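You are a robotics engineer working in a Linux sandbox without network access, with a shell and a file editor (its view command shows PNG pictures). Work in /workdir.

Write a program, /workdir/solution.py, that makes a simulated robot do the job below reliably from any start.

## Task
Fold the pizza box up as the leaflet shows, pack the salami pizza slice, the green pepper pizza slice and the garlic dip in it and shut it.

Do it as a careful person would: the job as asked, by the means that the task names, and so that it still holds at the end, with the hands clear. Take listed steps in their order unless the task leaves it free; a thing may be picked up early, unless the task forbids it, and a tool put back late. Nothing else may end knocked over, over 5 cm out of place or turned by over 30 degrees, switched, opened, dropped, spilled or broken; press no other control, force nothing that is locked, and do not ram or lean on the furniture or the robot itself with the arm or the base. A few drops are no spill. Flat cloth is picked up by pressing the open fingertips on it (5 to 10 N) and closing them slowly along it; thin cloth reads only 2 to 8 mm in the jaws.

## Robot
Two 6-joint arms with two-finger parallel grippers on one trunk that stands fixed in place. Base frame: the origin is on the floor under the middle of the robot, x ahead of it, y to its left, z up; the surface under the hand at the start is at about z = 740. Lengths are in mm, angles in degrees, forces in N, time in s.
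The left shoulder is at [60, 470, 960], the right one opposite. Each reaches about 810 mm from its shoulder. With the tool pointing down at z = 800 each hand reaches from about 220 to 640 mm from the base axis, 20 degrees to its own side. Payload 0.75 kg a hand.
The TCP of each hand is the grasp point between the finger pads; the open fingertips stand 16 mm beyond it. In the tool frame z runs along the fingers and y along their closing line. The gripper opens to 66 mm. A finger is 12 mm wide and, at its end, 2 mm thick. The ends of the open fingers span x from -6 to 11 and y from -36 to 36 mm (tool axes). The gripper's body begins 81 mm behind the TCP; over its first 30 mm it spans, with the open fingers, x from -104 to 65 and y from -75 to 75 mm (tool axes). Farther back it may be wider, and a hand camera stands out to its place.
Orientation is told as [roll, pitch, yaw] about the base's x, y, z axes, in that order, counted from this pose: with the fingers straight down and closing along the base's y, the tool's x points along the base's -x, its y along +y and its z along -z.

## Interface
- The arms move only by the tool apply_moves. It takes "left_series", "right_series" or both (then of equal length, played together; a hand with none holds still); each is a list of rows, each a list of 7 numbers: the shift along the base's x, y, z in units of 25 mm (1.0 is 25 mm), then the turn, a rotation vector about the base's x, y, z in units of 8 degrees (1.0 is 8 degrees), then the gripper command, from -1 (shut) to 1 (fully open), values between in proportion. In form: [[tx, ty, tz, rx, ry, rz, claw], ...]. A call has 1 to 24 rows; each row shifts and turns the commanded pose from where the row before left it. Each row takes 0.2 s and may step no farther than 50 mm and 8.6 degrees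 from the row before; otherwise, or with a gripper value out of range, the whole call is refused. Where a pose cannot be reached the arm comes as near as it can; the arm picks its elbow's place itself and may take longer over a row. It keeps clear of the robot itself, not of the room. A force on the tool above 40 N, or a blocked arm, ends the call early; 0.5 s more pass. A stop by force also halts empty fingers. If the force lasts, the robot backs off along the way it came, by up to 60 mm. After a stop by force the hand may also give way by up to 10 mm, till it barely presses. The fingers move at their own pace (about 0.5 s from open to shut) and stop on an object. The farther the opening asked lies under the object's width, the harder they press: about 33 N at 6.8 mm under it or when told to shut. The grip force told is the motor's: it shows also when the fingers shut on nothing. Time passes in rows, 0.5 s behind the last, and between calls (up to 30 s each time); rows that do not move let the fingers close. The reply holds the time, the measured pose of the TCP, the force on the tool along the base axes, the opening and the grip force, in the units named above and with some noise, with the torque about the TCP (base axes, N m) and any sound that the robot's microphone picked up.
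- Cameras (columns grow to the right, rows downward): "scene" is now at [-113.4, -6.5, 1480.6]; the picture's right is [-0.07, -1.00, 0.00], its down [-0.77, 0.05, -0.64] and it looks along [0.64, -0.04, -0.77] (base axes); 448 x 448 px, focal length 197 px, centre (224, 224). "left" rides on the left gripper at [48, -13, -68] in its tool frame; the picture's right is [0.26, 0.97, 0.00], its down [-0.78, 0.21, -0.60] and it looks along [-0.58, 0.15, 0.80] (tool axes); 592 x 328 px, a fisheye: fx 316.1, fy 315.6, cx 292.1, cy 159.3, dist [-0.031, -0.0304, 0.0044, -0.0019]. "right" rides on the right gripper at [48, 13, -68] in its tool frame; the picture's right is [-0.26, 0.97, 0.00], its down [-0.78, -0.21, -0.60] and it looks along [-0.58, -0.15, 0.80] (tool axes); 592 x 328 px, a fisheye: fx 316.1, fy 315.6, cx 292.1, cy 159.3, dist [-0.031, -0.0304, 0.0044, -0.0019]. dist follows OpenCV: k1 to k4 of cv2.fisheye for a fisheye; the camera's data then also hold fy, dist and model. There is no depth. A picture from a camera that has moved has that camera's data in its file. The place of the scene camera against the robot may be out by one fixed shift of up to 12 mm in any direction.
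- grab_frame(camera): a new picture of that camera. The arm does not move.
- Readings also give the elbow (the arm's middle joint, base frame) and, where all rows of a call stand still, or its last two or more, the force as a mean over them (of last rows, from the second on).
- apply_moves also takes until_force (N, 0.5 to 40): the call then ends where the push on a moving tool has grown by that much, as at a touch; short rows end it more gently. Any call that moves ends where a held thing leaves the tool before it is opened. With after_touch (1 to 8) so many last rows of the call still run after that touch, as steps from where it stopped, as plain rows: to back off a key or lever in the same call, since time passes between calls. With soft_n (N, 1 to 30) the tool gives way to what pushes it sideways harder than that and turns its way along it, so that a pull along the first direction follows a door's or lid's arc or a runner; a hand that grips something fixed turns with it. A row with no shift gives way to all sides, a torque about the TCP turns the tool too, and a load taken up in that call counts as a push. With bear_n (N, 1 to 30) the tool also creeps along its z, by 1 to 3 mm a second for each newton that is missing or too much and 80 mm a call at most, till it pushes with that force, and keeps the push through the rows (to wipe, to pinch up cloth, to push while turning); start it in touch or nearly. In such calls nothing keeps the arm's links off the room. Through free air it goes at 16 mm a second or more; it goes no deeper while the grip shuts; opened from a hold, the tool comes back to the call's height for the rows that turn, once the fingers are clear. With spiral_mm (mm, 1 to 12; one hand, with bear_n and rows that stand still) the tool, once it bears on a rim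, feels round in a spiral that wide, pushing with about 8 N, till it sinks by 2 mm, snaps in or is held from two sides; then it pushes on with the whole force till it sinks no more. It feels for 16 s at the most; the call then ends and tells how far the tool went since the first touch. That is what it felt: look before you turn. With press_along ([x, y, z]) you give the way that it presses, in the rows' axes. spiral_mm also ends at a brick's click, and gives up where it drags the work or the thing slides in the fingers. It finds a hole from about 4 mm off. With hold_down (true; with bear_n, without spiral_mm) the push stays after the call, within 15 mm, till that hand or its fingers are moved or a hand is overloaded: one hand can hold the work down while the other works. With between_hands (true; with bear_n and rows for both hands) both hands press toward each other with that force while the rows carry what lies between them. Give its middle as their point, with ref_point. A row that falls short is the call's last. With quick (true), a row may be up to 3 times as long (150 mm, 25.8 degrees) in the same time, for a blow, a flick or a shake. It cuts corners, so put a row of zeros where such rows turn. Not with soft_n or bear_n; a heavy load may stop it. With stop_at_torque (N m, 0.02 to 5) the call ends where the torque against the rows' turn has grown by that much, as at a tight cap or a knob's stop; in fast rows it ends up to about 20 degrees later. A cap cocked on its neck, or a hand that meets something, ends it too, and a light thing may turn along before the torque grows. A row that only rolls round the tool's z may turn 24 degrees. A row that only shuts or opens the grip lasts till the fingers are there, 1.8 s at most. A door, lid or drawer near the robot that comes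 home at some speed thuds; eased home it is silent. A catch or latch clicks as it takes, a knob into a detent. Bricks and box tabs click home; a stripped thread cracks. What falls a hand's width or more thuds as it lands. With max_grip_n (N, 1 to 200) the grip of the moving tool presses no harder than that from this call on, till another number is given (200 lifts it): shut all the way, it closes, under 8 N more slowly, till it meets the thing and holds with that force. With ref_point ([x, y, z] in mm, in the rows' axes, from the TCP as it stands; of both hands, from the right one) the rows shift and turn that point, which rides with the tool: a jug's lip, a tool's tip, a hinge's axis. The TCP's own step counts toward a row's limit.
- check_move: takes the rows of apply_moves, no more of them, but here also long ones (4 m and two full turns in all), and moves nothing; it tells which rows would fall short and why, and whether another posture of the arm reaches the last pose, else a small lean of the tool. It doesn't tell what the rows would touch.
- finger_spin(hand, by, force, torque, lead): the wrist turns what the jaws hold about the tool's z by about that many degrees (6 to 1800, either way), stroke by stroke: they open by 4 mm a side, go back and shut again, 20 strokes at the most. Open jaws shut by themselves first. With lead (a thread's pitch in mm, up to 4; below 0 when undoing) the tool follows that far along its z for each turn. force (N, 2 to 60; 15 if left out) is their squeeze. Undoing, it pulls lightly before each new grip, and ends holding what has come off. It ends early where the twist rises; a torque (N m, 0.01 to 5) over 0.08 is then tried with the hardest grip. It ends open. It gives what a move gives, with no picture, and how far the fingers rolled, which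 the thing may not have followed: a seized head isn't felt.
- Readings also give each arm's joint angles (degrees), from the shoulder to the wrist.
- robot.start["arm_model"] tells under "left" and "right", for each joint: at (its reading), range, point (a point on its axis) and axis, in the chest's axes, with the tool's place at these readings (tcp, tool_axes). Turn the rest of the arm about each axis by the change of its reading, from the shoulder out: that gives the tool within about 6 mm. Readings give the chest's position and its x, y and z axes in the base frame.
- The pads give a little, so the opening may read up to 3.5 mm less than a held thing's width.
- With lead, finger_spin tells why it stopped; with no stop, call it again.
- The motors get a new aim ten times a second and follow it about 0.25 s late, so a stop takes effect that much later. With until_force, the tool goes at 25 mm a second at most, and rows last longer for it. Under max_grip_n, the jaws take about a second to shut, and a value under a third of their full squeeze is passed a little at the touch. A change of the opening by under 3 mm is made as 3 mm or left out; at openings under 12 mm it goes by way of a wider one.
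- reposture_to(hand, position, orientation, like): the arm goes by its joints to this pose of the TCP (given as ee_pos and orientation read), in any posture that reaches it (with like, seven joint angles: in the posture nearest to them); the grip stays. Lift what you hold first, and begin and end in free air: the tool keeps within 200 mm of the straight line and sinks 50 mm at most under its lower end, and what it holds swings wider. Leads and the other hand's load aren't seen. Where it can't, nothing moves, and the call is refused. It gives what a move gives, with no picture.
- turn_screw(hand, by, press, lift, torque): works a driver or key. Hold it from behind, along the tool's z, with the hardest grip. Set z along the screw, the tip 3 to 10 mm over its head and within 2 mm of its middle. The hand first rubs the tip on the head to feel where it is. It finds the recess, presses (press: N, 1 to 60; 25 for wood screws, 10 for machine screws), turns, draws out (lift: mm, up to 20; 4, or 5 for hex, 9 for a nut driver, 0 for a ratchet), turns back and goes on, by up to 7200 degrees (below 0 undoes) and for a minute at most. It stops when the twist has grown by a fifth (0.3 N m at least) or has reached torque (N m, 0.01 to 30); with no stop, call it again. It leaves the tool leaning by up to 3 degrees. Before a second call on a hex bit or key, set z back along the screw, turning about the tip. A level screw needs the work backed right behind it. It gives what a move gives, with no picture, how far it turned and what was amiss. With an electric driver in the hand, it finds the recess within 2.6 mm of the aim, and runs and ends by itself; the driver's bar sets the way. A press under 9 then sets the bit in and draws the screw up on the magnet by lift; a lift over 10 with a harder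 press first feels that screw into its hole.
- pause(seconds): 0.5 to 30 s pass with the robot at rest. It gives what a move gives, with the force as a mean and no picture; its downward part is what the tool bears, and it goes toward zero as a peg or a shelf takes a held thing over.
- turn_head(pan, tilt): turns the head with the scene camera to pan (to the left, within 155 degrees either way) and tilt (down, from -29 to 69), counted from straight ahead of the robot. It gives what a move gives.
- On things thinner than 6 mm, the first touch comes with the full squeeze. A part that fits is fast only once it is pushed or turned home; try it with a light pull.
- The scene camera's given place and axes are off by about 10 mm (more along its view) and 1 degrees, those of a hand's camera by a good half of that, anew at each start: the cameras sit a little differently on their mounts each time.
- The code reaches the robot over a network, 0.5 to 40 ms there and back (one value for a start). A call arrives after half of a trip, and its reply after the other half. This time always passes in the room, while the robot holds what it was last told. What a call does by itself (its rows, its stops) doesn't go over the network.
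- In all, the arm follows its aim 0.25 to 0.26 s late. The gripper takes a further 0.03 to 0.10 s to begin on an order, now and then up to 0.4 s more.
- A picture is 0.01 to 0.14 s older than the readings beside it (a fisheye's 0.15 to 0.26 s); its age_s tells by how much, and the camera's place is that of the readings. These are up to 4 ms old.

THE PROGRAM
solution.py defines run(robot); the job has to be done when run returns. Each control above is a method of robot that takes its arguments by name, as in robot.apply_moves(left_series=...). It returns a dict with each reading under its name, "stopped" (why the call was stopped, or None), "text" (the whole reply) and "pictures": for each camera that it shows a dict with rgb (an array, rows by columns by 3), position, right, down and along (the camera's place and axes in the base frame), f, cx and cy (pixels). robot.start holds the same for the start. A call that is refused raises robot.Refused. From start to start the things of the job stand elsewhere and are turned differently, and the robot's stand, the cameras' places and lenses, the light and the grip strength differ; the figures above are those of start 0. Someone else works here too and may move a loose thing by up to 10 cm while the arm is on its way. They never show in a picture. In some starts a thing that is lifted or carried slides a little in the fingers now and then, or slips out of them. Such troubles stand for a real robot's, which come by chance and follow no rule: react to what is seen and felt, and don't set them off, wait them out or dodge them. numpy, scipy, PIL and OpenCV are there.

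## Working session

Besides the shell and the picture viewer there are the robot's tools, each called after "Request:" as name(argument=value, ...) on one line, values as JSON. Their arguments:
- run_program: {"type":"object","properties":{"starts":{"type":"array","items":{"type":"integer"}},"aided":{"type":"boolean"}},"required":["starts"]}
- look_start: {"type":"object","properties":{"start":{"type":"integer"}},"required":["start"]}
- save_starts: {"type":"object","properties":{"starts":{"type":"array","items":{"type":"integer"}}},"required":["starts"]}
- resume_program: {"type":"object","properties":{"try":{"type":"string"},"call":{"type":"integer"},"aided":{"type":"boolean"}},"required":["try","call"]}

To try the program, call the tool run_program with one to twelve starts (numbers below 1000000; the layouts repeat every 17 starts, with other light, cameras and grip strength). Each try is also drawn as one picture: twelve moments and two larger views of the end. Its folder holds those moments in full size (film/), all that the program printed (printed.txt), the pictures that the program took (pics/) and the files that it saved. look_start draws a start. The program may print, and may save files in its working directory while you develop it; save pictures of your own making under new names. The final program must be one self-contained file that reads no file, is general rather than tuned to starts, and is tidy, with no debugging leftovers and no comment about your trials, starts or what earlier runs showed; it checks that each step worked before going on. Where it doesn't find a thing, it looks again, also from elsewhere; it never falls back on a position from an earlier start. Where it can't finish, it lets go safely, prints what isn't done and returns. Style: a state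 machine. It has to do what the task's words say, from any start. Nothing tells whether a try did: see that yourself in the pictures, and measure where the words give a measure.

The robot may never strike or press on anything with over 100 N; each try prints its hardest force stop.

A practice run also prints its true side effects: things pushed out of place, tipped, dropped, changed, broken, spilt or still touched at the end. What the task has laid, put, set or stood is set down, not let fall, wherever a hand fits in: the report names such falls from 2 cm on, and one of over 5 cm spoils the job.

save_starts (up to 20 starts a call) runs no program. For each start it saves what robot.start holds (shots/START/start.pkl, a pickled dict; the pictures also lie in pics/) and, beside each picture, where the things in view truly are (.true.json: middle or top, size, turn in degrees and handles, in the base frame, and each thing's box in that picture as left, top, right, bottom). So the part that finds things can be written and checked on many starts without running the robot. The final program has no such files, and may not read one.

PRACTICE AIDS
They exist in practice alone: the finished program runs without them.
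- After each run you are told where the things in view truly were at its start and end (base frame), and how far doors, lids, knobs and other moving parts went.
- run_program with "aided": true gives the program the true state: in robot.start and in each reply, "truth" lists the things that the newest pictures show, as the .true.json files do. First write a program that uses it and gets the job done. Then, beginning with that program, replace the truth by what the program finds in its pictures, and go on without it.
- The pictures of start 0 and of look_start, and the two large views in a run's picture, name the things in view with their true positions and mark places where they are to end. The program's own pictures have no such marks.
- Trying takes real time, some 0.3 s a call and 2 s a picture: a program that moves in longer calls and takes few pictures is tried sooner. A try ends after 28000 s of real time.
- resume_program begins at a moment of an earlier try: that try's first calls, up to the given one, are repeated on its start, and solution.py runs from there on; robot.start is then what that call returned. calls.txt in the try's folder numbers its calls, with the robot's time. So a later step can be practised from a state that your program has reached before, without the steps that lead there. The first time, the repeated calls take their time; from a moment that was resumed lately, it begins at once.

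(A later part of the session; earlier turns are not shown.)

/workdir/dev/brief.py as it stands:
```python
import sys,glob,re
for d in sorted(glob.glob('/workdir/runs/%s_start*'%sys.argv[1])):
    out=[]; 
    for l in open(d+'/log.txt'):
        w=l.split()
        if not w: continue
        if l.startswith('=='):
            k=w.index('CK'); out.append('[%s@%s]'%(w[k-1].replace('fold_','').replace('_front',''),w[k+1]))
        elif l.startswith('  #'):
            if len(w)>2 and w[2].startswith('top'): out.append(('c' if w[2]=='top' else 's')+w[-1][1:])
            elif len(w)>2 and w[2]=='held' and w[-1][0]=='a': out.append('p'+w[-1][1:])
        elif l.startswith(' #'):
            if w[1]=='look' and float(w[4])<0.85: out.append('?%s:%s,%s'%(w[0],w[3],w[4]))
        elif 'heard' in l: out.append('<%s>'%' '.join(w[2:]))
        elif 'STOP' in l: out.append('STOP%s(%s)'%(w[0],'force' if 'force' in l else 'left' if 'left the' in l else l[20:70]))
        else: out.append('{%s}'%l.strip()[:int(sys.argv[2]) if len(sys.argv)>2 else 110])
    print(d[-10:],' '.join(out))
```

Request:
run_program(starts=[34,35,36,37,38,39,40,42,44,45], aided=true)

```text
start 34: the program ran to its end; ended at 1230 s after 695 calls; force stops 0; side effects: none; picture: runs/069_start34/film.png
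truly, at the start (base frame, mm): pizza box middle [539.0, -265.0, 741.0], turned 5.0 degrees; salami pizza slice middle [636.0, 243.0, 761.0], turned -90.0 degrees; pizza box inside top [539.0, -264.0, 743.0], turned 5.0 degrees; green pepper pizza slice middle [549.0, 242.0, 761.0], turned 90.0 degrees; garlic dip middle [454.0, 243.0, 764.0], turned -90.0 degrees; pizza box left back ear middle [418.0, -160.0, 741.0], turned to 0.0 degrees (shut 90.0, open 0.0); pizza box left side middle [428.0, -275.0, 741.0], turned to 0.0 degrees (shut 90.0, open 0.0); pizza box left lid wing middle [417.0, -45.0, 741.0], turned to 0.0 degrees (shut 90.0, open 0.0); pizza box back wall middle [528.0, -149.0, 741.0], turned to -0.0 degrees (shut 90.0, open 0.0); pizza box lid flap middle [508.0, 67.0, 741.0], turned to 0.0 degrees (shut 90.0, open 0.0); pizza box lid middle [518.0, -39.0, 741.0], turned to 0.0 degrees (shut 90.0, open 0.0); pizza box left front ear middle [439.0, -392.0, 741.0], turned to -0.0 degrees (shut 90.0, open 0.0)
truly, at the end (base frame, mm): pizza box middle [410.0, -4.0, 741.0], turned 180.0 degrees; salami pizza slice middle [444.0, 5.0, 752.0], turned 87.0 degrees; pizza box inside top [410.0, -6.0, 743.0], turned 180.0 degrees; green pepper pizza slice middle [374.0, 0.0, 752.0], turned 93.0 degrees; garlic dip middle [410.0, -49.0, 755.0], turned -116.0 degrees; pizza serving board middle [544.0, 243.0, 746.0], turned -90.0 degrees
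truly, parts that move: pizza box left back ear turns from 90 (shut) to 0 (open) degrees: 0 at the start, -14.5 to 155.5 on the way, 89.5 at the end; pizza box left side turns from 90 (shut) to 0 (open) degrees: 0 at the start, 0 to 142.9 on the way, 90.3 at the end; pizza box left lid wing turns from 90 (shut) to 0 (open) degrees: 0 at the start, 0 to 155.8 on the way, 92.1 at the end; pizza box back wall turns from 90 (shut) to 0 (open) degrees: -0 at the start, -1.5 to 90.6 on the way, 87.6 at the end; pizza box lid flap turns from 90 (shut) to 0 (open) degrees: 0 at the start, 0 to 141.9 on the way, 85.1 at the end; pizza box lid turns from 90 (shut) to 0 (open) degrees: 0 at the start, -2 to 94.7 on the way, 94.6 at the end; pizza box left front ear turns from 90 (shut) to 0 (open) degrees: -0 at the start, -14.2 to 157.3 on the way, 89.6 at the end; pizza box inner wall turns from 90 (shut) to 0 (open) degrees: 0 at the start, 0 to 111.4 on the way, 92.4 at the end

start 35: the program ran to its end; ended at 1144 s after 649 calls; force stops 0; side effects: none; picture: runs/069_start35/film.png
truly, at the start (base frame, mm): pizza box middle [496.0, -273.0, 741.0], turned 10.0 degrees; salami pizza slice middle [642.0, 240.0, 761.0], turned -90.0 degrees; pizza box inside top [495.0, -272.0, 743.0], turned 10.0 degrees; green pepper pizza slice middle [555.0, 239.0, 761.0], turned 90.0 degrees; garlic dip middle [460.0, 240.0, 764.0], turned -90.0 degrees; pizza box left lid wing middle [355.0, -65.0, 741.0], turned to 0.0 degrees (shut 90.0, open 0.0); pizza box left back ear middle [366.0, -179.0, 741.0], turned to 0.0 degrees (shut 90.0, open 0.0); pizza box lid middle [455.0, -50.0, 741.0], turned to 0.0 degrees (shut 90.0, open 0.0); pizza box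 left side middle [386.0, -293.0, 741.0], turned to 0.0 degrees (shut 90.0, open 0.0); pizza box back wall middle [475.0, -159.0, 741.0], turned to -0.0 degrees (shut 90.0, open 0.0); pizza box lid flap middle [436.0, 55.0, 741.0], turned to 0.0 degrees (shut 90.0, open 0.0); pizza box right lid wing middle [554.0, -28.0, 741.0], turned to 0.0 degrees (shut 90.0, open 0.0)
truly, at the end (base frame, mm): pizza box middle [399.0, 27.0, 741.0], turned 178.0 degrees; salami pizza slice middle [429.0, 35.0, 752.0], turned 86.0 degrees; pizza box inside top [398.0, 26.0, 743.0], turned 178.0 degrees; green pepper pizza slice middle [361.0, 29.0, 752.0], turned 90.0 degrees; garlic dip middle [395.0, -18.0, 755.0], turned -115.0 degrees; pizza serving board middle [550.0, 240.0, 746.0], turned -90.0 degrees
truly, parts that move: pizza box left lid wing turns from 90 (shut) to 0 (open) degrees: 0 at the start, 0 to 157.8 on the way, 93.3 at the end; pizza box left back ear turns from 90 (shut) to 0 (open) degrees: 0 at the start, -8.9 to 155.8 on the way, 89.4 at the end; pizza box lid turns from 90 (shut) to 0 (open) degrees: 0 at the start, -1.7 to 94.7 on the way, 94.6 at the end; pizza box left side turns from 90 (shut) to 0 (open) degrees: 0 at the start, 0 to 140.2 on the way, 89.8 at the end; pizza box back wall turns from 90 (shut) to 0 (open) degrees: -0 at the start, -2.4 to 90.6 on the way, 87.6 at the end; pizza box lid flap turns from 90 (shut) to 0 (open) degrees: 0 at the start, 0 to 141.4 on the way, 85.1 at the end; pizza box right lid wing turns from 90 (shut) to 0 (open) degrees: 0 at the start, 0 to 154.5 on the way, 90 at the end; pizza box left front ear turns from 90 (shut) to 0 (open) degrees: -0 at the start, -8.6 to 156.3 on the way, 89.6 at the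 end

start 36: the program ran to its end; ended at 718 s after 370 calls; force stops 0; side effects: none; picture: runs/069_start36/film.png
truly, at the start (base frame, mm): pizza box middle [264.0, -195.0, 741.0], turned -5.0 degrees; salami pizza slice middle [442.0, 291.0, 761.0], turned -90.0 degrees; pizza box inside top [264.0, -193.0, 743.0], turned -5.0 degrees; green pepper pizza slice middle [355.0, 289.0, 761.0], turned 90.0 degrees; garlic dip middle [260.0, 290.0, 764.0], turned -90.0 degrees; pizza box back wall middle [275.0, -79.0, 741.0], turned to -0.0 degrees (shut 90.0, open 0.0); pizza box lid flap middle [295.0, 138.0, 741.0], turned to 0.0 degrees (shut 90.0, open 0.0); pizza box right back ear middle [385.0, -90.0, 741.0], turned to 0.0 degrees (shut 90.0, open 0.0); pizza box left back ear middle [164.0, -69.0, 741.0], turned to 0.0 degrees (shut 90.0, open 0.0); pizza serving board middle [350.0, 290.0, 746.0], turned -90.0 degrees; pizza box lid middle [285.0, 32.0, 741.0], turned to 0.0 degrees (shut 90.0, open 0.0); pizza box right side middle [375.0, -205.0, 741.0], turned to 0.0 degrees (shut 90.0, open 0.0); pizza box left side middle [153.0, -184.0, 741.0], turned to -0.0 degrees (shut 90.0, open 0.0); pizza box right lid wing middle [386.0, 25.0, 741.0], turned to 0.0 degrees (shut 90.0, open 0.0); pizza box left lid wing middle [185.0, 44.0, 741.0], turned to 0.0 degrees (shut 90.0, open 0.0); pizza box front wall middle [253.0, -310.0, 741.0], turned to -0.0 degrees (shut 90.0, open 0.0)
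truly, at the end (base frame, mm): pizza box middle [379.0, -85.0, 742.0], turned 172.0 degrees; salami pizza slice middle [442.0, 291.0, 761.0], turned -90.0 degrees; pizza box inside top [379.0, -87.0, 743.0], turned 172.0 degrees; green pepper pizza slice middle [355.0, 289.0, 761.0], turned 90.0 degrees; garlic dip middle [260.0, 290.0, 764.0], turned -90.0 degrees; pizza box lid flap middle [335.0, -416.0, 742.0], turned to 0.1 degrees (shut 90.0, open 0.0); pizza box lid middle [349.0, -310.0, 742.0], turned to -0.0 degrees (shut 90.0, open 0.0); pizza serving board middle [350.0, 290.0, 746.0], turned -90.0 degrees; pizza box right lid wing middle [248.0, -300.0, 742.0], turned to 0.1 degrees (shut 90.0, open 0.0); pizza box left lid wing middle [449.0, -327.0, 742.0], turned to 0.2 degrees (shut 90.0, open 0.0); pizza box back wall middle [364.0, -200.0, 742.0], turned to 0.0 degrees (shut 90.0, open 0.0); pizza box right back ear middle [309.0, -163.0, 766.0], turned to 92.5 degrees (shut 90.0, open 0.0); pizza box left back ear middle [426.0, -179.0, 766.0], turned to 92.8 degrees (shut 90.0, open 0.0)
truly, parts that move: pizza box back wall turns from 90 (shut) to 0 (open) degrees: -0 at the start, -0.2 to 1.1 on the way, 0 at the end; pizza box lid flap turns from 90 (shut) to 0 (open) degrees: 0 at the start, 0 to 0.1 on the way, 0.1 at the end; pizza box right back ear turns from 90 (shut) to 0 (open) degrees: 0 at the start, -14.2 to 156.3 on the way, 92.5 at the end; pizza box left back ear turns from 90 (shut) to 0 (open) degrees: 0 at the start, -11.2 to 156.9 on the way, 92.8 at the end; pizza box lid turns from 90 (shut) to 0 (open) degrees: 0 at the start, -0.1 to 1.4 on the way, -0 at the end; pizza box right side turns from 90 (shut) to 0 (open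) degrees: 0 at the start, 0 to 142.7 on the way, 89.8 at the end; pizza box left side turns from 90 (shut) to 0 (open) degrees: -0 at the start, -0 to 141.3 on the way, 89.8 at the end; pizza box right lid wing turns from 90 (shut) to 0 (open) degrees: 0 at the start, 0 to 0.1 on the way, 0.1 at the end

start 37: the program ran to its end; ended at 1150 s after 666 calls; force stops 0; side effects: none; picture: runs/069_start37/film.png
truly, at the start (base frame, mm): pizza box middle [329.0, -65.0, 741.0], turned -5.0 degrees; salami pizza slice middle [440.0, 452.0, 761.0], turned -89.0 degrees; pizza box inside top [329.0, -63.0, 743.0], turned -5.0 degrees; green pepper pizza slice middle [353.0, 450.0, 761.0], turned 91.0 degrees; garlic dip middle [258.0, 449.0, 764.0], turned -89.0 degrees; pizza box left back ear middle [228.0, 60.0, 741.0], turned to 0.0 degrees (shut 90.0, open 0.0); pizza box back wall middle [339.0, 51.0, 741.0], turned to -0.0 degrees (shut 90.0, open 0.0); pizza box left side middle [218.0, -55.0, 741.0], turned to 0.0 degrees (shut 90.0, open 0.0); pizza serving board middle [348.0, 450.0, 746.0], turned -89.0 degrees; pizza box left lid wing middle [248.0, 174.0, 741.0], turned to 0.0 degrees (shut 90.0, open 0.0); pizza box lid middle [349.0, 162.0, 741.0], turned to 0.0 degrees (shut 90.0, open 0.0); pizza box right back ear middle [449.0, 41.0, 741.0], turned to 0.0 degrees (shut 90.0, open 0.0); pizza box right side middle [440.0, -74.0, 741.0], turned to 0.0 degrees (shut 90.0, open 0.0); pizza box right lid wing middle [450.0, 156.0, 741.0], turned to 0.0 degrees (shut 90.0, open 0.0); pizza box front wall middle [319.0, -181.0, 741.0], turned to -0.0 degrees (shut 90.0, open 0.0); pizza box left front ear middle [208.0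, -172.0, 741.0], turned to -0.0 degrees (shut 90.0, open 0.0)
truly, at the end (base frame, mm): pizza box middle [390.0, 25.0, 741.0], turned 179.0 degrees; salami pizza slice middle [421.0, 35.0, 752.0], turned 88.0 degrees; pizza box inside top [390.0, 23.0, 743.0], turned 179.0 degrees; green pepper pizza slice middle [355.0, 25.0, 752.0], turned 92.0 degrees; garlic dip middle [387.0, -20.0, 755.0], turned -138.0 degrees; pizza serving board middle [348.0, 450.0, 746.0], turned -89.0 degrees
truly, parts that move: pizza box left back ear turns from 90 (shut) to 0 (open) degrees: 0 at the start, -14.1 to 156.5 on the way, 89.5 at the end; pizza box back wall turns from 90 (shut) to 0 (open) degrees: -0 at the start, -0.7 to 90.6 on the way, 87.6 at the end; pizza box left side turns from 90 (shut) to 0 (open) degrees: 0 at the start, 0 to 142.7 on the way, 91 at the end; pizza box left lid wing turns from 90 (shut) to 0 (open) degrees: 0 at the start, 0 to 162.7 on the way, 96.2 at the end; pizza box lid turns from 90 (shut) to 0 (open) degrees: 0 at the start, -1.3 to 94.7 on the way, 94.6 at the end; pizza box right back ear turns from 90 (shut) to 0 (open) degrees: 0 at the start, -19.2 to 155.1 on the way, 89.4 at the end; pizza box right side turns from 90 (shut) to 0 (open) degrees: 0 at the start, 0 to 144.4 on the way, 89.9 at the end; pizza box right lid wing turns from 90 (shut) to 0 (open) degrees: 0 at the start, 0 to 156 on the way, 88.6 at the end

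start 38: the program ran to its end; ended at 1129 s after 614 calls; force stops 0; side effects: none; picture: runs/069_start38/film.png
truly, at the start (base frame, mm): pizza box middle [352.0, -178.0, 741.0], turned -9.0 degrees; salami pizza slice middle [492.0, 290.0, 761.0], turned -90.0 degrees; pizza box inside top [352.0, -177.0, 743.0], turned -9.0 degrees; green pepper pizza slice middle [405.0, 289.0, 761.0], turned 90.0 degrees; garlic dip middle [310.0, 290.0, 764.0], turned -90.0 degrees; pizza box left back ear middle [260.0, -47.0, 741.0], turned to 0.0 degrees (shut 90.0, open 0.0); pizza box back wall middle [370.0, -64.0, 741.0], turned to -0.0 degrees (shut 90.0, open 0.0); pizza box left lid wing middle [288.0, 65.0, 741.0], turned to 0.0 degrees (shut 90.0, open 0.0); pizza box left side middle [242.0, -161.0, 741.0], turned to 0.0 degrees (shut 90.0, open 0.0); pizza box lid middle [387.0, 46.0, 741.0], turned to 0.0 degrees (shut 90.0, open 0.0); pizza serving board middle [400.0, 290.0, 746.0], turned -90.0 degrees; pizza box lid flap middle [404.0, 151.0, 741.0], turned to 0.0 degrees (shut 90.0, open 0.0); pizza box right back ear middle [480.0, -81.0, 741.0], turned to 0.0 degrees (shut 90.0, open 0.0); pizza box right lid wing middle [488.0, 34.0, 741.0], turned to 0.0 degrees (shut 90.0, open 0.0); pizza box right side middle [462.0, -196.0, 741.0], turned to 0.0 degrees (shut 90.0, open 0.0); pizza box left front ear middle [224.0, -277.0, 741.0], turned to -0.0 degrees (shut 90.0, open 0.0)
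truly, at the end (base frame, mm): pizza box middle [338.0, -106.0, 742.0], turned -179.0 degrees; salami pizza slice middle [492.0, 290.0, 761.0], turned -90.0 degrees; pizza box inside top [338.0, -108.0, 743.0], turned -179.0 degrees; green pepper pizza slice middle [405.0, 289.0, 761.0], turned 90.0 degrees; garlic dip middle [310.0, 290.0, 764.0], turned -90.0 degrees; pizza box lid flap middle [342.0, -440.0, 742.0], turned to 0.2 degrees (shut 90.0, open 0.0); pizza box lid middle [341.0, -334.0, 742.0], turned to -0.0 degrees (shut 90.0, open 0.0); pizza box right lid wing middle [240.0, -338.0, 742.0], turned to 0.2 degrees (shut 90.0, open 0.0); pizza box left lid wing middle [442.0, -336.0, 742.0], turned to 0.3 degrees (shut 90.0, open 0.0); pizza serving board middle [400.0, 290.0, 746.0], turned -90.0 degrees; pizza box back wall middle [339.0, -223.0, 742.0], turned to 0.0 degrees (shut 90.0, open 0.0); pizza box right back ear middle [279.0, -195.0, 767.0], turned to 90.8 degrees (shut 90.0, open 0.0); pizza box left back ear middle [400.0, -192.0, 768.0], turned to 94.0 degrees (shut 90.0, open 0.0)
truly, parts that move: pizza box left back ear turns from 90 (shut) to 0 (open) degrees: 0 at the start, -13 to 158.9 on the way, 94 at the end; pizza box back wall turns from 90 (shut) to 0 (open) degrees: -0 at the start, -1.5 to 1.2 on the way, 0 at the end; pizza box left lid wing turns from 90 (shut) to 0 (open) degrees: 0 at the start, 0 to 0.3 on the way, 0.3 at the end; pizza box left side turns from 90 (shut) to 0 (open) degrees: 0 at the start, 0 to 142.1 on the way, 85.2 at the end; pizza box lid turns from 90 (shut) to 0 (open) degrees: 0 at the start, 0 to 2.5 on the way, -0 at the end; pizza box lid flap turns from 90 (shut) to 0 (open) degrees: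 0 at the start, 0 to 0.2 on the way, 0.2 at the end; pizza box right back ear turns from 90 (shut) to 0 (open) degrees: 0 at the start, -25 to 153.6 on the way, 90.8 at the end; pizza box right lid wing turns from 90 (shut) to 0 (open) degrees: 0 at the start, 0 to 0.2 on the way, 0.2 at the end

start 39: the program ran to its end; ended at 1110 s after 621 calls; force stops 1, the hardest at 40 N; side effects: none; picture: runs/069_start39/film.png
truly, at the start (base frame, mm): pizza box middle [289.0, -90.0, 741.0], turned 11.0 degrees; salami pizza slice middle [442.0, 391.0, 761.0], turned -90.0 degrees; pizza box inside top [288.0, -88.0, 743.0], turned 11.0 degrees; green pepper pizza slice middle [355.0, 389.0, 761.0], turned 90.0 degrees; garlic dip middle [260.0, 390.0, 764.0], turned -90.0 degrees; pizza box right back ear middle [375.0, 45.0, 741.0], turned to 0.0 degrees (shut 90.0, open 0.0); pizza box back wall middle [266.0, 24.0, 741.0], turned to -0.0 degrees (shut 90.0, open 0.0); pizza box right side middle [398.0, -68.0, 741.0], turned to 0.0 degrees (shut 90.0, open 0.0); pizza box right lid wing middle [343.0, 156.0, 741.0], turned to 0.0 degrees (shut 90.0, open 0.0); pizza box lid middle [245.0, 133.0, 741.0], turned to -0.0 degrees (shut 90.0, open 0.0); pizza serving board middle [350.0, 390.0, 746.0], turned -90.0 degrees; pizza box left back ear middle [157.0, 2.0, 741.0], turned to 0.0 degrees (shut 90.0, open 0.0); pizza box left side middle [180.0, -111.0, 741.0], turned to 0.0 degrees (shut 90.0, open 0.0); pizza box right front ear middle [420.0, -184.0, 741.0], turned to -0.0 degrees (shut 90.0, open 0.0); pizza box left lid wing middle [145.0, 117.0, 741.0], turned to 0.0 degrees (shut 90.0, open 0.0); pizza box front wall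 middle [311.0, -204.0, 741.0], turned to -0.0 degrees (shut 90.0, open 0.0)
truly, at the end (base frame, mm): pizza box middle [394.0, 14.0, 741.0], turned -180.0 degrees; salami pizza slice middle [427.0, 26.0, 752.0], turned 90.0 degrees; pizza box inside top [394.0, 12.0, 743.0], turned -180.0 degrees; green pepper pizza slice middle [360.0, 16.0, 752.0], turned 93.0 degrees; garlic dip middle [394.0, -32.0, 755.0], turned -123.0 degrees; pizza serving board middle [350.0, 390.0, 746.0], turned -90.0 degrees
truly, parts that move: pizza box right back ear turns from 90 (shut) to 0 (open) degrees: 0 at the start, -25.5 to 150.6 on the way, 89.5 at the end; pizza box back wall turns from 90 (shut) to 0 (open) degrees: -0 at the start, -1.2 to 90.5 on the way, 87.6 at the end; pizza box right side turns from 90 (shut) to 0 (open) degrees: 0 at the start, 0 to 146.7 on the way, 90.5 at the end; pizza box right lid wing turns from 90 (shut) to 0 (open) degrees: 0 at the start, 0 to 153.5 on the way, 89.6 at the end; pizza box lid turns from 90 (shut) to 0 (open) degrees: -0 at the start, -1.3 to 94.7 on the way, 94.6 at the end; pizza box left back ear turns from 90 (shut) to 0 (open) degrees: 0 at the start, -14.7 to 155.2 on the way, 89.5 at the end; pizza box left side turns from 90 (shut) to 0 (open) degrees: 0 at the start, 0 to 143 on the way, 90.9 at the end; pizza box right front ear turns from 90 (shut) to 0 (open) degrees: -0 at the start, -25 to 156.3 on the way, 89.6 at the end

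start 40: the program ran to its end; ended at 1076 s after 629 calls; force stops 1, the hardest at 44 N; side effects: none; picture: runs/069_start40/film.png
truly, at the start (base frame, mm): pizza box middle [393.0, -161.0, 741.0], turned 0.0 degrees; salami pizza slice middle [542.0, 291.0, 761.0], turned -90.0 degrees; pizza box inside top [393.0, -160.0, 743.0], turned 0.0 degrees; green pepper pizza slice middle [455.0, 289.0, 761.0], turned 90.0 degrees; garlic dip middle [360.0, 290.0, 764.0], turned -90.0 degrees; pizza box left back ear middle [283.0, -45.0, 741.0], turned to 0.0 degrees (shut 90.0, open 0.0); pizza box left side middle [282.0, -161.0, 741.0], turned to 0.0 degrees (shut 90.0, open 0.0); pizza box back wall middle [394.0, -45.0, 741.0], turned to -0.0 degrees (shut 90.0, open 0.0); pizza box left lid wing middle [294.0, 70.0, 741.0], turned to 0.0 degrees (shut 90.0, open 0.0); pizza serving board middle [450.0, 290.0, 746.0], turned -90.0 degrees; pizza box lid middle [395.0, 66.0, 741.0], turned to 0.0 degrees (shut 90.0, open 0.0); pizza box left front ear middle [282.0, -278.0, 741.0], turned to -0.0 degrees (shut 90.0, open 0.0); pizza box lid flap middle [395.0, 172.0, 741.0], turned to 0.0 degrees (shut 90.0, open 0.0); pizza box right back ear middle [505.0, -46.0, 741.0], turned to 0.0 degrees (shut 90.0, open 0.0); pizza box front wall middle [393.0, -278.0, 741.0], turned to -0.0 degrees (shut 90.0, open 0.0); pizza box right side middle [505.0, -162.0, 741.0], turned to 0.0 degrees (shut 90.0, open 0.0)
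truly, at the end (base frame, mm): pizza box middle [396.0, 22.0, 741.0], turned 179.0 degrees; salami pizza slice middle [429.0, 30.0, 752.0], turned 89.0 degrees; pizza box inside top [396.0, 20.0, 743.0], turned 179.0 degrees; green pepper pizza slice middle [360.0, 22.0, 752.0], turned 92.0 degrees; garlic dip middle [395.0, -21.0, 755.0], turned -115.0 degrees; pizza serving board middle [450.0, 290.0, 746.0], turned -90.0 degrees
truly, parts that move: pizza box left back ear turns from 90 (shut) to 0 (open) degrees: 0 at the start, -7 to 156 on the way, 89.4 at the end; pizza box left side turns from 90 (shut) to 0 (open) degrees: 0 at the start, 0 to 139.4 on the way, 89.6 at the end; pizza box back wall turns from 90 (shut) to 0 (open) degrees: -0 at the start, -1.6 to 90.6 on the way, 87.6 at the end; pizza box left lid wing turns from 90 (shut) to 0 (open) degrees: 0 at the start, 0 to 157.6 on the way, 93.3 at the end; pizza box lid turns from 90 (shut) to 0 (open) degrees: 0 at the start, -1.7 to 94.7 on the way, 94.6 at the end; pizza box left front ear turns from 90 (shut) to 0 (open) degrees: -0 at the start, -6.8 to 158.7 on the way, 89.6 at the end; pizza box lid flap turns from 90 (shut) to 0 (open) degrees: 0 at the start, 0 to 142.5 on the way, 85.1 at the end; pizza box right back ear turns from 90 (shut) to 0 (open) degrees: 0 at the start, -12.9 to 156.8 on the way, 89.4 at the end

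start 42: the program ran to its end; ended at 1085 s after 596 calls; force stops 0; side effects: none; picture: runs/069_start42/film.png
truly, at the start (base frame, mm): pizza box middle [339.0, -186.0, 741.0], turned 22.0 degrees; salami pizza slice middle [492.0, 291.0, 761.0], turned -90.0 degrees; pizza box inside top [338.0, -185.0, 743.0], turned 22.0 degrees; green pepper pizza slice middle [405.0, 289.0, 761.0], turned 90.0 degrees; garlic dip middle [310.0, 290.0, 764.0], turned -90.0 degrees; pizza box back wall middle [295.0, -79.0, 741.0], turned to -0.0 degrees (shut 90.0, open 0.0); pizza box right back ear middle [398.0, -37.0, 741.0], turned to 0.0 degrees (shut 90.0, open 0.0); pizza box right side middle [442.0, -144.0, 741.0], turned to -0.0 degrees (shut 90.0, open 0.0); pizza box lid middle [253.0, 24.0, 741.0], turned to -0.0 degrees (shut 90.0, open 0.0); pizza box right lid wing middle [345.0, 65.0, 741.0], turned to 0.0 degrees (shut 90.0, open 0.0); pizza box left back ear middle [192.0, -121.0, 741.0], turned to 0.0 degrees (shut 90.0, open 0.0); pizza serving board middle [400.0, 290.0, 746.0], turned -90.0 degrees; pizza box left side middle [236.0, -228.0, 741.0], turned to 0.0 degrees (shut 90.0, open 0.0); pizza box left lid wing middle [158.0, -11.0, 741.0], turned to 0.0 degrees (shut 90.0, open 0.0); pizza box front wall middle [383.0, -294.0, 741.0], turned to -0.0 degrees (shut 90.0, open 0.0); pizza box lid flap middle [213.0, 123.0, 741.0], turned to 0.0 degrees (shut 90.0, open 0.0)
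truly, at the end (base frame, mm): pizza box middle [396.0, 21.0, 741.0], turned 179.0 degrees; salami pizza slice middle [426.0, 33.0, 752.0], turned 88.0 degrees; pizza box inside top [396.0, 19.0, 743.0], turned 179.0 degrees; green pepper pizza slice middle [361.0, 25.0, 752.0], turned 92.0 degrees; garlic dip middle [393.0, -22.0, 755.0], turned -108.0 degrees; pizza serving board middle [400.0, 290.0, 746.0], turned -90.0 degrees
truly, parts that move: pizza box back wall turns from 90 (shut) to 0 (open) degrees: -0 at the start, -0.9 to 90.6 on the way, 87.6 at the end; pizza box right back ear turns from 90 (shut) to 0 (open) degrees: 0 at the start, -13.9 to 160.3 on the way, 89.4 at the end; pizza box right side turns from 90 (shut) to 0 (open) degrees: -0 at the start, -0 to 142.6 on the way, 89.6 at the end; pizza box lid turns from 90 (shut) to 0 (open) degrees: -0 at the start, -2.2 to 94.7 on the way, 94.6 at the end; pizza box right lid wing turns from 90 (shut) to 0 (open) degrees: 0 at the start, 0 to 153.8 on the way, 89.8 at the end; pizza box left back ear turns from 90 (shut) to 0 (open) degrees: 0 at the start, -12.6 to 157 on the way, 89.4 at the end; pizza box left side turns from 90 (shut) to 0 (open) degrees: 0 at the start, 0 to 142 on the way, 89.6 at the end; pizza box left lid wing turns from 90 (shut) to 0 (open) degrees: 0 at the start, 0 to 160.1 on the way, 94.4 at the end

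start 44: the program ran to its end; ended at 1124 s after 622 calls; force stops 0; side effects: none; picture: runs/069_start44/film.png
truly, at the start (base frame, mm): pizza box middle [466.0, -218.0, 741.0], turned -1.0 degrees; salami pizza slice middle [542.0, 290.0, 761.0], turned -90.0 degrees; pizza box inside top [466.0, -217.0, 743.0], turned -1.0 degrees; green pepper pizza slice middle [455.0, 289.0, 761.0], turned 90.0 degrees; garlic dip middle [360.0, 290.0, 764.0], turned -90.0 degrees; pizza serving board middle [450.0, 290.0, 746.0], turned -90.0 degrees; pizza box lid flap middle [473.0, 115.0, 741.0], turned to 0.0 degrees (shut 90.0, open 0.0); pizza box left back ear middle [357.0, -100.0, 741.0], turned to 0.0 degrees (shut 90.0, open 0.0); pizza box left lid wing middle [370.0, 14.0, 741.0], turned to 0.0 degrees (shut 90.0, open 0.0); pizza box left side middle [355.0, -216.0, 741.0], turned to 0.0 degrees (shut 90.0, open 0.0); pizza box back wall middle [468.0, -102.0, 741.0], turned to -0.0 degrees (shut 90.0, open 0.0); pizza box lid middle [471.0, 9.0, 741.0], turned to 0.0 degrees (shut 90.0, open 0.0); pizza box right lid wing middle [572.0, 10.0, 741.0], turned to 0.0 degrees (shut 90.0, open 0.0); pizza box left front ear middle [353.0, -334.0, 741.0], turned to -0.0 degrees (shut 90.0, open 0.0); pizza box right back ear middle [579.0, -105.0, 741.0], turned to 0.0 degrees (shut 90.0, open 0.0); pizza box front wall middle [464.0, -335.0, 741.0], turned to -0.0 degrees (shut 90.0, open 0.0)
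truly, at the end (base frame, mm): pizza box middle [386.0, 19.0, 741.0], turned -179.0 degrees; salami pizza slice middle [416.0, 29.0, 752.0], turned 91.0 degrees; pizza box inside top [386.0, 18.0, 743.0], turned -179.0 degrees; green pepper pizza slice middle [350.0, 23.0, 752.0], turned 94.0 degrees; garlic dip middle [385.0, -25.0, 755.0], turned -116.0 degrees; pizza serving board middle [450.0, 290.0, 746.0], turned -90.0 degrees
truly, parts that move: pizza box lid flap turns from 90 (shut) to 0 (open) degrees: 0 at the start, 0 to 142.6 on the way, 85.1 at the end; pizza box left back ear turns from 90 (shut) to 0 (open) degrees: 0 at the start, -11.9 to 153.6 on the way, 89.5 at the end; pizza box left lid wing turns from 90 (shut) to 0 (open) degrees: 0 at the start, 0 to 159.9 on the way, 94.6 at the end; pizza box left side turns from 90 (shut) to 0 (open) degrees: 0 at the start, 0 to 141.6 on the way, 90.2 at the end; pizza box back wall turns from 90 (shut) to 0 (open) degrees: -0 at the start, -2.1 to 90.5 on the way, 87.6 at the end; pizza box lid turns from 90 (shut) to 0 (open) degrees: 0 at the start, -1.5 to 94.7 on the way, 94.6 at the end; pizza box right lid wing turns from 90 (shut) to 0 (open) degrees: 0 at the start, 0 to 153.4 on the way, 89.5 at the end; pizza box left front ear turns from 90 (shut) to 0 (open) degrees: -0 at the start, -11.6 to 157.7 on the way, 89.6 at the end

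start 45: the program ran to its end; ended at 1262 s after 731 calls; force stops 0; side effects: none; picture: runs/069_start45/film.png
truly, at the start (base frame, mm): pizza box middle [485.0, -262.0, 741.0], turned 7.0 degrees; salami pizza slice middle [634.0, 302.0, 761.0], turned -91.0 degrees; pizza box inside top [485.0, -260.0, 743.0], turned 7.0 degrees; green pepper pizza slice middle [547.0, 302.0, 761.0], turned 89.0 degrees; garlic dip middle [452.0, 304.0, 764.0], turned -91.0 degrees; pizza box left back ear middle [362.0, -159.0, 741.0], turned to 0.0 degrees (shut 90.0, open 0.0); pizza box left lid wing middle [358.0, -44.0, 741.0], turned to 0.0 degrees (shut 90.0, open 0.0); pizza box lid flap middle [447.0, 70.0, 741.0], turned to 0.0 degrees (shut 90.0, open 0.0); pizza box left side middle [375.0, -274.0, 741.0], turned to 0.0 degrees (shut 90.0, open 0.0); pizza box back wall middle [472.0, -146.0, 741.0], turned to -0.0 degrees (shut 90.0, open 0.0); pizza box lid middle [459.0, -36.0, 741.0], turned to 0.0 degrees (shut 90.0, open 0.0); pizza serving board middle [542.0, 303.0, 746.0], turned -91.0 degrees; pizza box left front ear middle [388.0, -391.0, 741.0], turned to -0.0 degrees (shut 90.0, open 0.0)
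truly, at the end (base frame, mm): pizza box middle [405.0, 2.0, 741.0], turned 180.0 degrees; salami pizza slice middle [438.0, 12.0, 752.0], turned 87.0 degrees; pizza box inside top [405.0, 0.0, 743.0], turned 180.0 degrees; green pepper pizza slice middle [369.0, 3.0, 752.0], turned 92.0 degrees; garlic dip middle [404.0, -43.0, 755.0], turned -122.0 degrees; pizza serving board middle [542.0, 303.0, 746.0], turned -91.0 degrees
truly, parts that move: pizza box left back ear turns from 90 (shut) to 0 (open) degrees: 0 at the start, -12.4 to 156 on the way, 89.5 at the end; pizza box left lid wing turns from 90 (shut) to 0 (open) degrees: 0 at the start, 0 to 156.6 on the way, 92.6 at the end; pizza box lid flap turns from 90 (shut) to 0 (open) degrees: 0 at the start, 0 to 142.4 on the way, 85.1 at the end; pizza box left side turns from 90 (shut) to 0 (open) degrees: 0 at the start, 0 to 141.9 on the way, 90.3 at the end; pizza box back wall turns from 90 (shut) to 0 (open) degrees: -0 at the start, -2.7 to 90.6 on the way, 87.6 at the end; pizza box lid turns from 90 (shut) to 0 (open) degrees: 0 at the start, -1.6 to 94.7 on the way, 94.6 at the end; pizza box left front ear turns from 90 (shut) to 0 (open) degrees: -0 at the start, -12.2 to 156.2 on the way, 89.6 at the end; pizza box inner wall turns from 90 (shut) to 0 (open) degrees: 0 at the start, 0 to 112.9 on the way, 84.5 at the end
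```

```bash
cd /workdir; python3 dev/brief.py 069 70 | cut -c1-1100
```

```text
69_start34 [survey@0] [sides@16] [side+@16] c13 c69 s135 p144 [side-@82] c53 s136 p143 [ears@166] [raise@243] [roll@299] STOP#302(left) <click, click> [lock@313] [crease_lid@320] [wing+@320] c56 s130 p152 [wing-@371] c9 c66 s122 s150 p156 [flap@448] c62 s142 p142 [raise_lid@503] [raise_lid@541] [pack@559] [pack@594] [pack@621] [pack@657] [shut@660] {END t=1230 real=1405 410,-4,741 y180 t0}
69_start35 [survey@0] [sides@16] [side-@16] c50 s136 p140 [side+@58] c1 c48 s67 s136 p146 [ears@161] [raise@222] [roll@276] <click, click> [lock@289] [crease_lid@294] [wing+@294] c66 s141 p154 [wing-@351] c14 c83 s146 p158 [flap@420] c60 s140 p141 [raise_lid@451] [raise_lid@489] [pack@507] [pack@545] [pack@575] [pack@612] [shut@615] {END t=1144 real=1340 399,27,741 y178 t0}
69_start36 [survey@0] [sides@13] [side-@13] c55 s135 p141 [side+@64] c9 c56 s135 p143 [ears@107] [raise@166] [roll@216] STOP#219(left) <click, click> [roll@230] [roll@244] [roll@257] [roll@271] [lock@285] [roll@300] [lock@300] [roll@316] [lock@316] [roll@332] [lock@332] [roll@347] [lock@347] {Not done: the step "roll_front" did not work, and what follows it is l} {END t=718 real=943 379,-85,742 y172 t0 be+=92 be-=93}
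69_start37 [survey@0] [sides@16] [side-@16] c50 s135 p143 [side+@93] c12 c66 STOP#126(left) s128 p144 [ears@143] [raise@209] [roll@262] STOP#267(left) <click, click> [lock@278] [crease_lid@284] [wing+@284] c57 s132 p156 [wing-@346] c14 c92 s153 p163 [flap@410] c60 s139 p144 [raise_lid@445] [raise_lid@482] [pack@500] [pack@539] [pack@569] [pack@628] [shut@631] {END t=1150 real=1358 390,25,741 y179 t0}
69_start38 [survey@0] [sides@13] [side+@13] c1 STOP#51(left) STOP#52(left) c21 s69 s140 p146 [side-@101] c53 s78 s136 p142 [ears@176] [raise@241] [raise@298] [raise@337] [raise@374] [raise@415] [raise@463] [raise@499] [raise@535] [raise@572] {Not done: the step "raise_front" did not work, and what follows it is } {END t=1130 real=1296 338,-106,742 y-179 t0 be+=91 be-=94}
69_start39 [survey@0] [sides@13] [side-@13] ?#21:n34,0.52 {fold_sides: the box does not look as it should} [sides@29] [side-@29] c49 s136 p143 [side+@97] c10 c61 s137 p147 [ears@144] [raise@201] [roll@252] <click, click> [lock@266] [crease_lid@271] [wing+@271] STOP#301(left) STOP#302(left) c29 s134 p154 [wing-@331] c12 STOP#370(force) c25 s125 p158 [flap@397] c64 s138 p142 [raise_lid@426] [raise_lid@463] [pack@481] [pack@513] [pack@547] [pack@582] [shut@585] {END t=1110 real=1319 394,14,741 y-180 t0}
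69_start40 [survey@0] [sides@13] [side-@13] c48 STOP#50(force) s62 s132 p139 [side+@77] c10 c60 s135 p142 [ears@122] [raise@188] [roll@243] STOP#247(left) <click, click> [lock@258] [crease_lid@263] [wing+@263] c55 s130 p152 [wing-@318] ?#346:n49,0.80 c15 c82 s148 p158 [flap@392] c58 s142 p142 [raise_lid@424] [raise_lid@464] [pack@483] [pack@515] [pack@551] [pack@591] [shut@594] {END t=1076 real=1265 396,22,741 y179 t0}
69_start42 [survey@0] [sides@13] [side-@13] c51 s135 p142 [side+@87] c13 c69 s135 p143 [ears@130] [raise@191] [roll@237] <click, click> [lock@251] [crease_lid@257] [wing+@257] c60 s135 p154 [wing-@312] c15 s59 s132 p160 [flap@385] c62 s147 p144 [raise_lid@418] [raise_lid@455] [pack@473] [pack@507] [pack@534] [pack@559] [shut@562] {END t=1085 real=1262 396,21,741 y179 t0}
69_start44 [survey@0] [sides@13] [side-@13] c23 s135 p142 [side+@75] c0 c9 STOP#104(left) STOP#105(left) c27 s137 p146 [ears@136] [raise@198] [roll@250] STOP#255(left) <click, click> [lock@266] [crease_lid@272] [wing+@272] c55 s135 p153 [wing-@324] c8 STOP#362(left) STOP#363(left) c29 s144 p160 [flap@400] c64 s141 p143 [raise_lid@431] [raise_lid@468] [pack@486] [pack@525] [pack@555] [pack@585] [shut@588] {END t=1124 real=1320 386,19,741 y-179 t0}
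69_start45 [survey@0] [sides@13] [side+@13] c2 c50 s65 s135 p142 [side-@113] c50 s137 p142 [ears@179] [raise@259] [roll@309] <click, click> [lock@322] [crease_lid@329] [wing+@329] c58 s135 p152 [wing-@389] ?#417:n45,0.80 c17 c85 s144 p157 [flap@458] c62 s142 p142 [raise_lid@514] [raise_lid@554] [pack@572] [pack@608] [pack@641] [pack@694] [shut@697] {END t=1262 real=1411 405,2,741 y180 t0}
```

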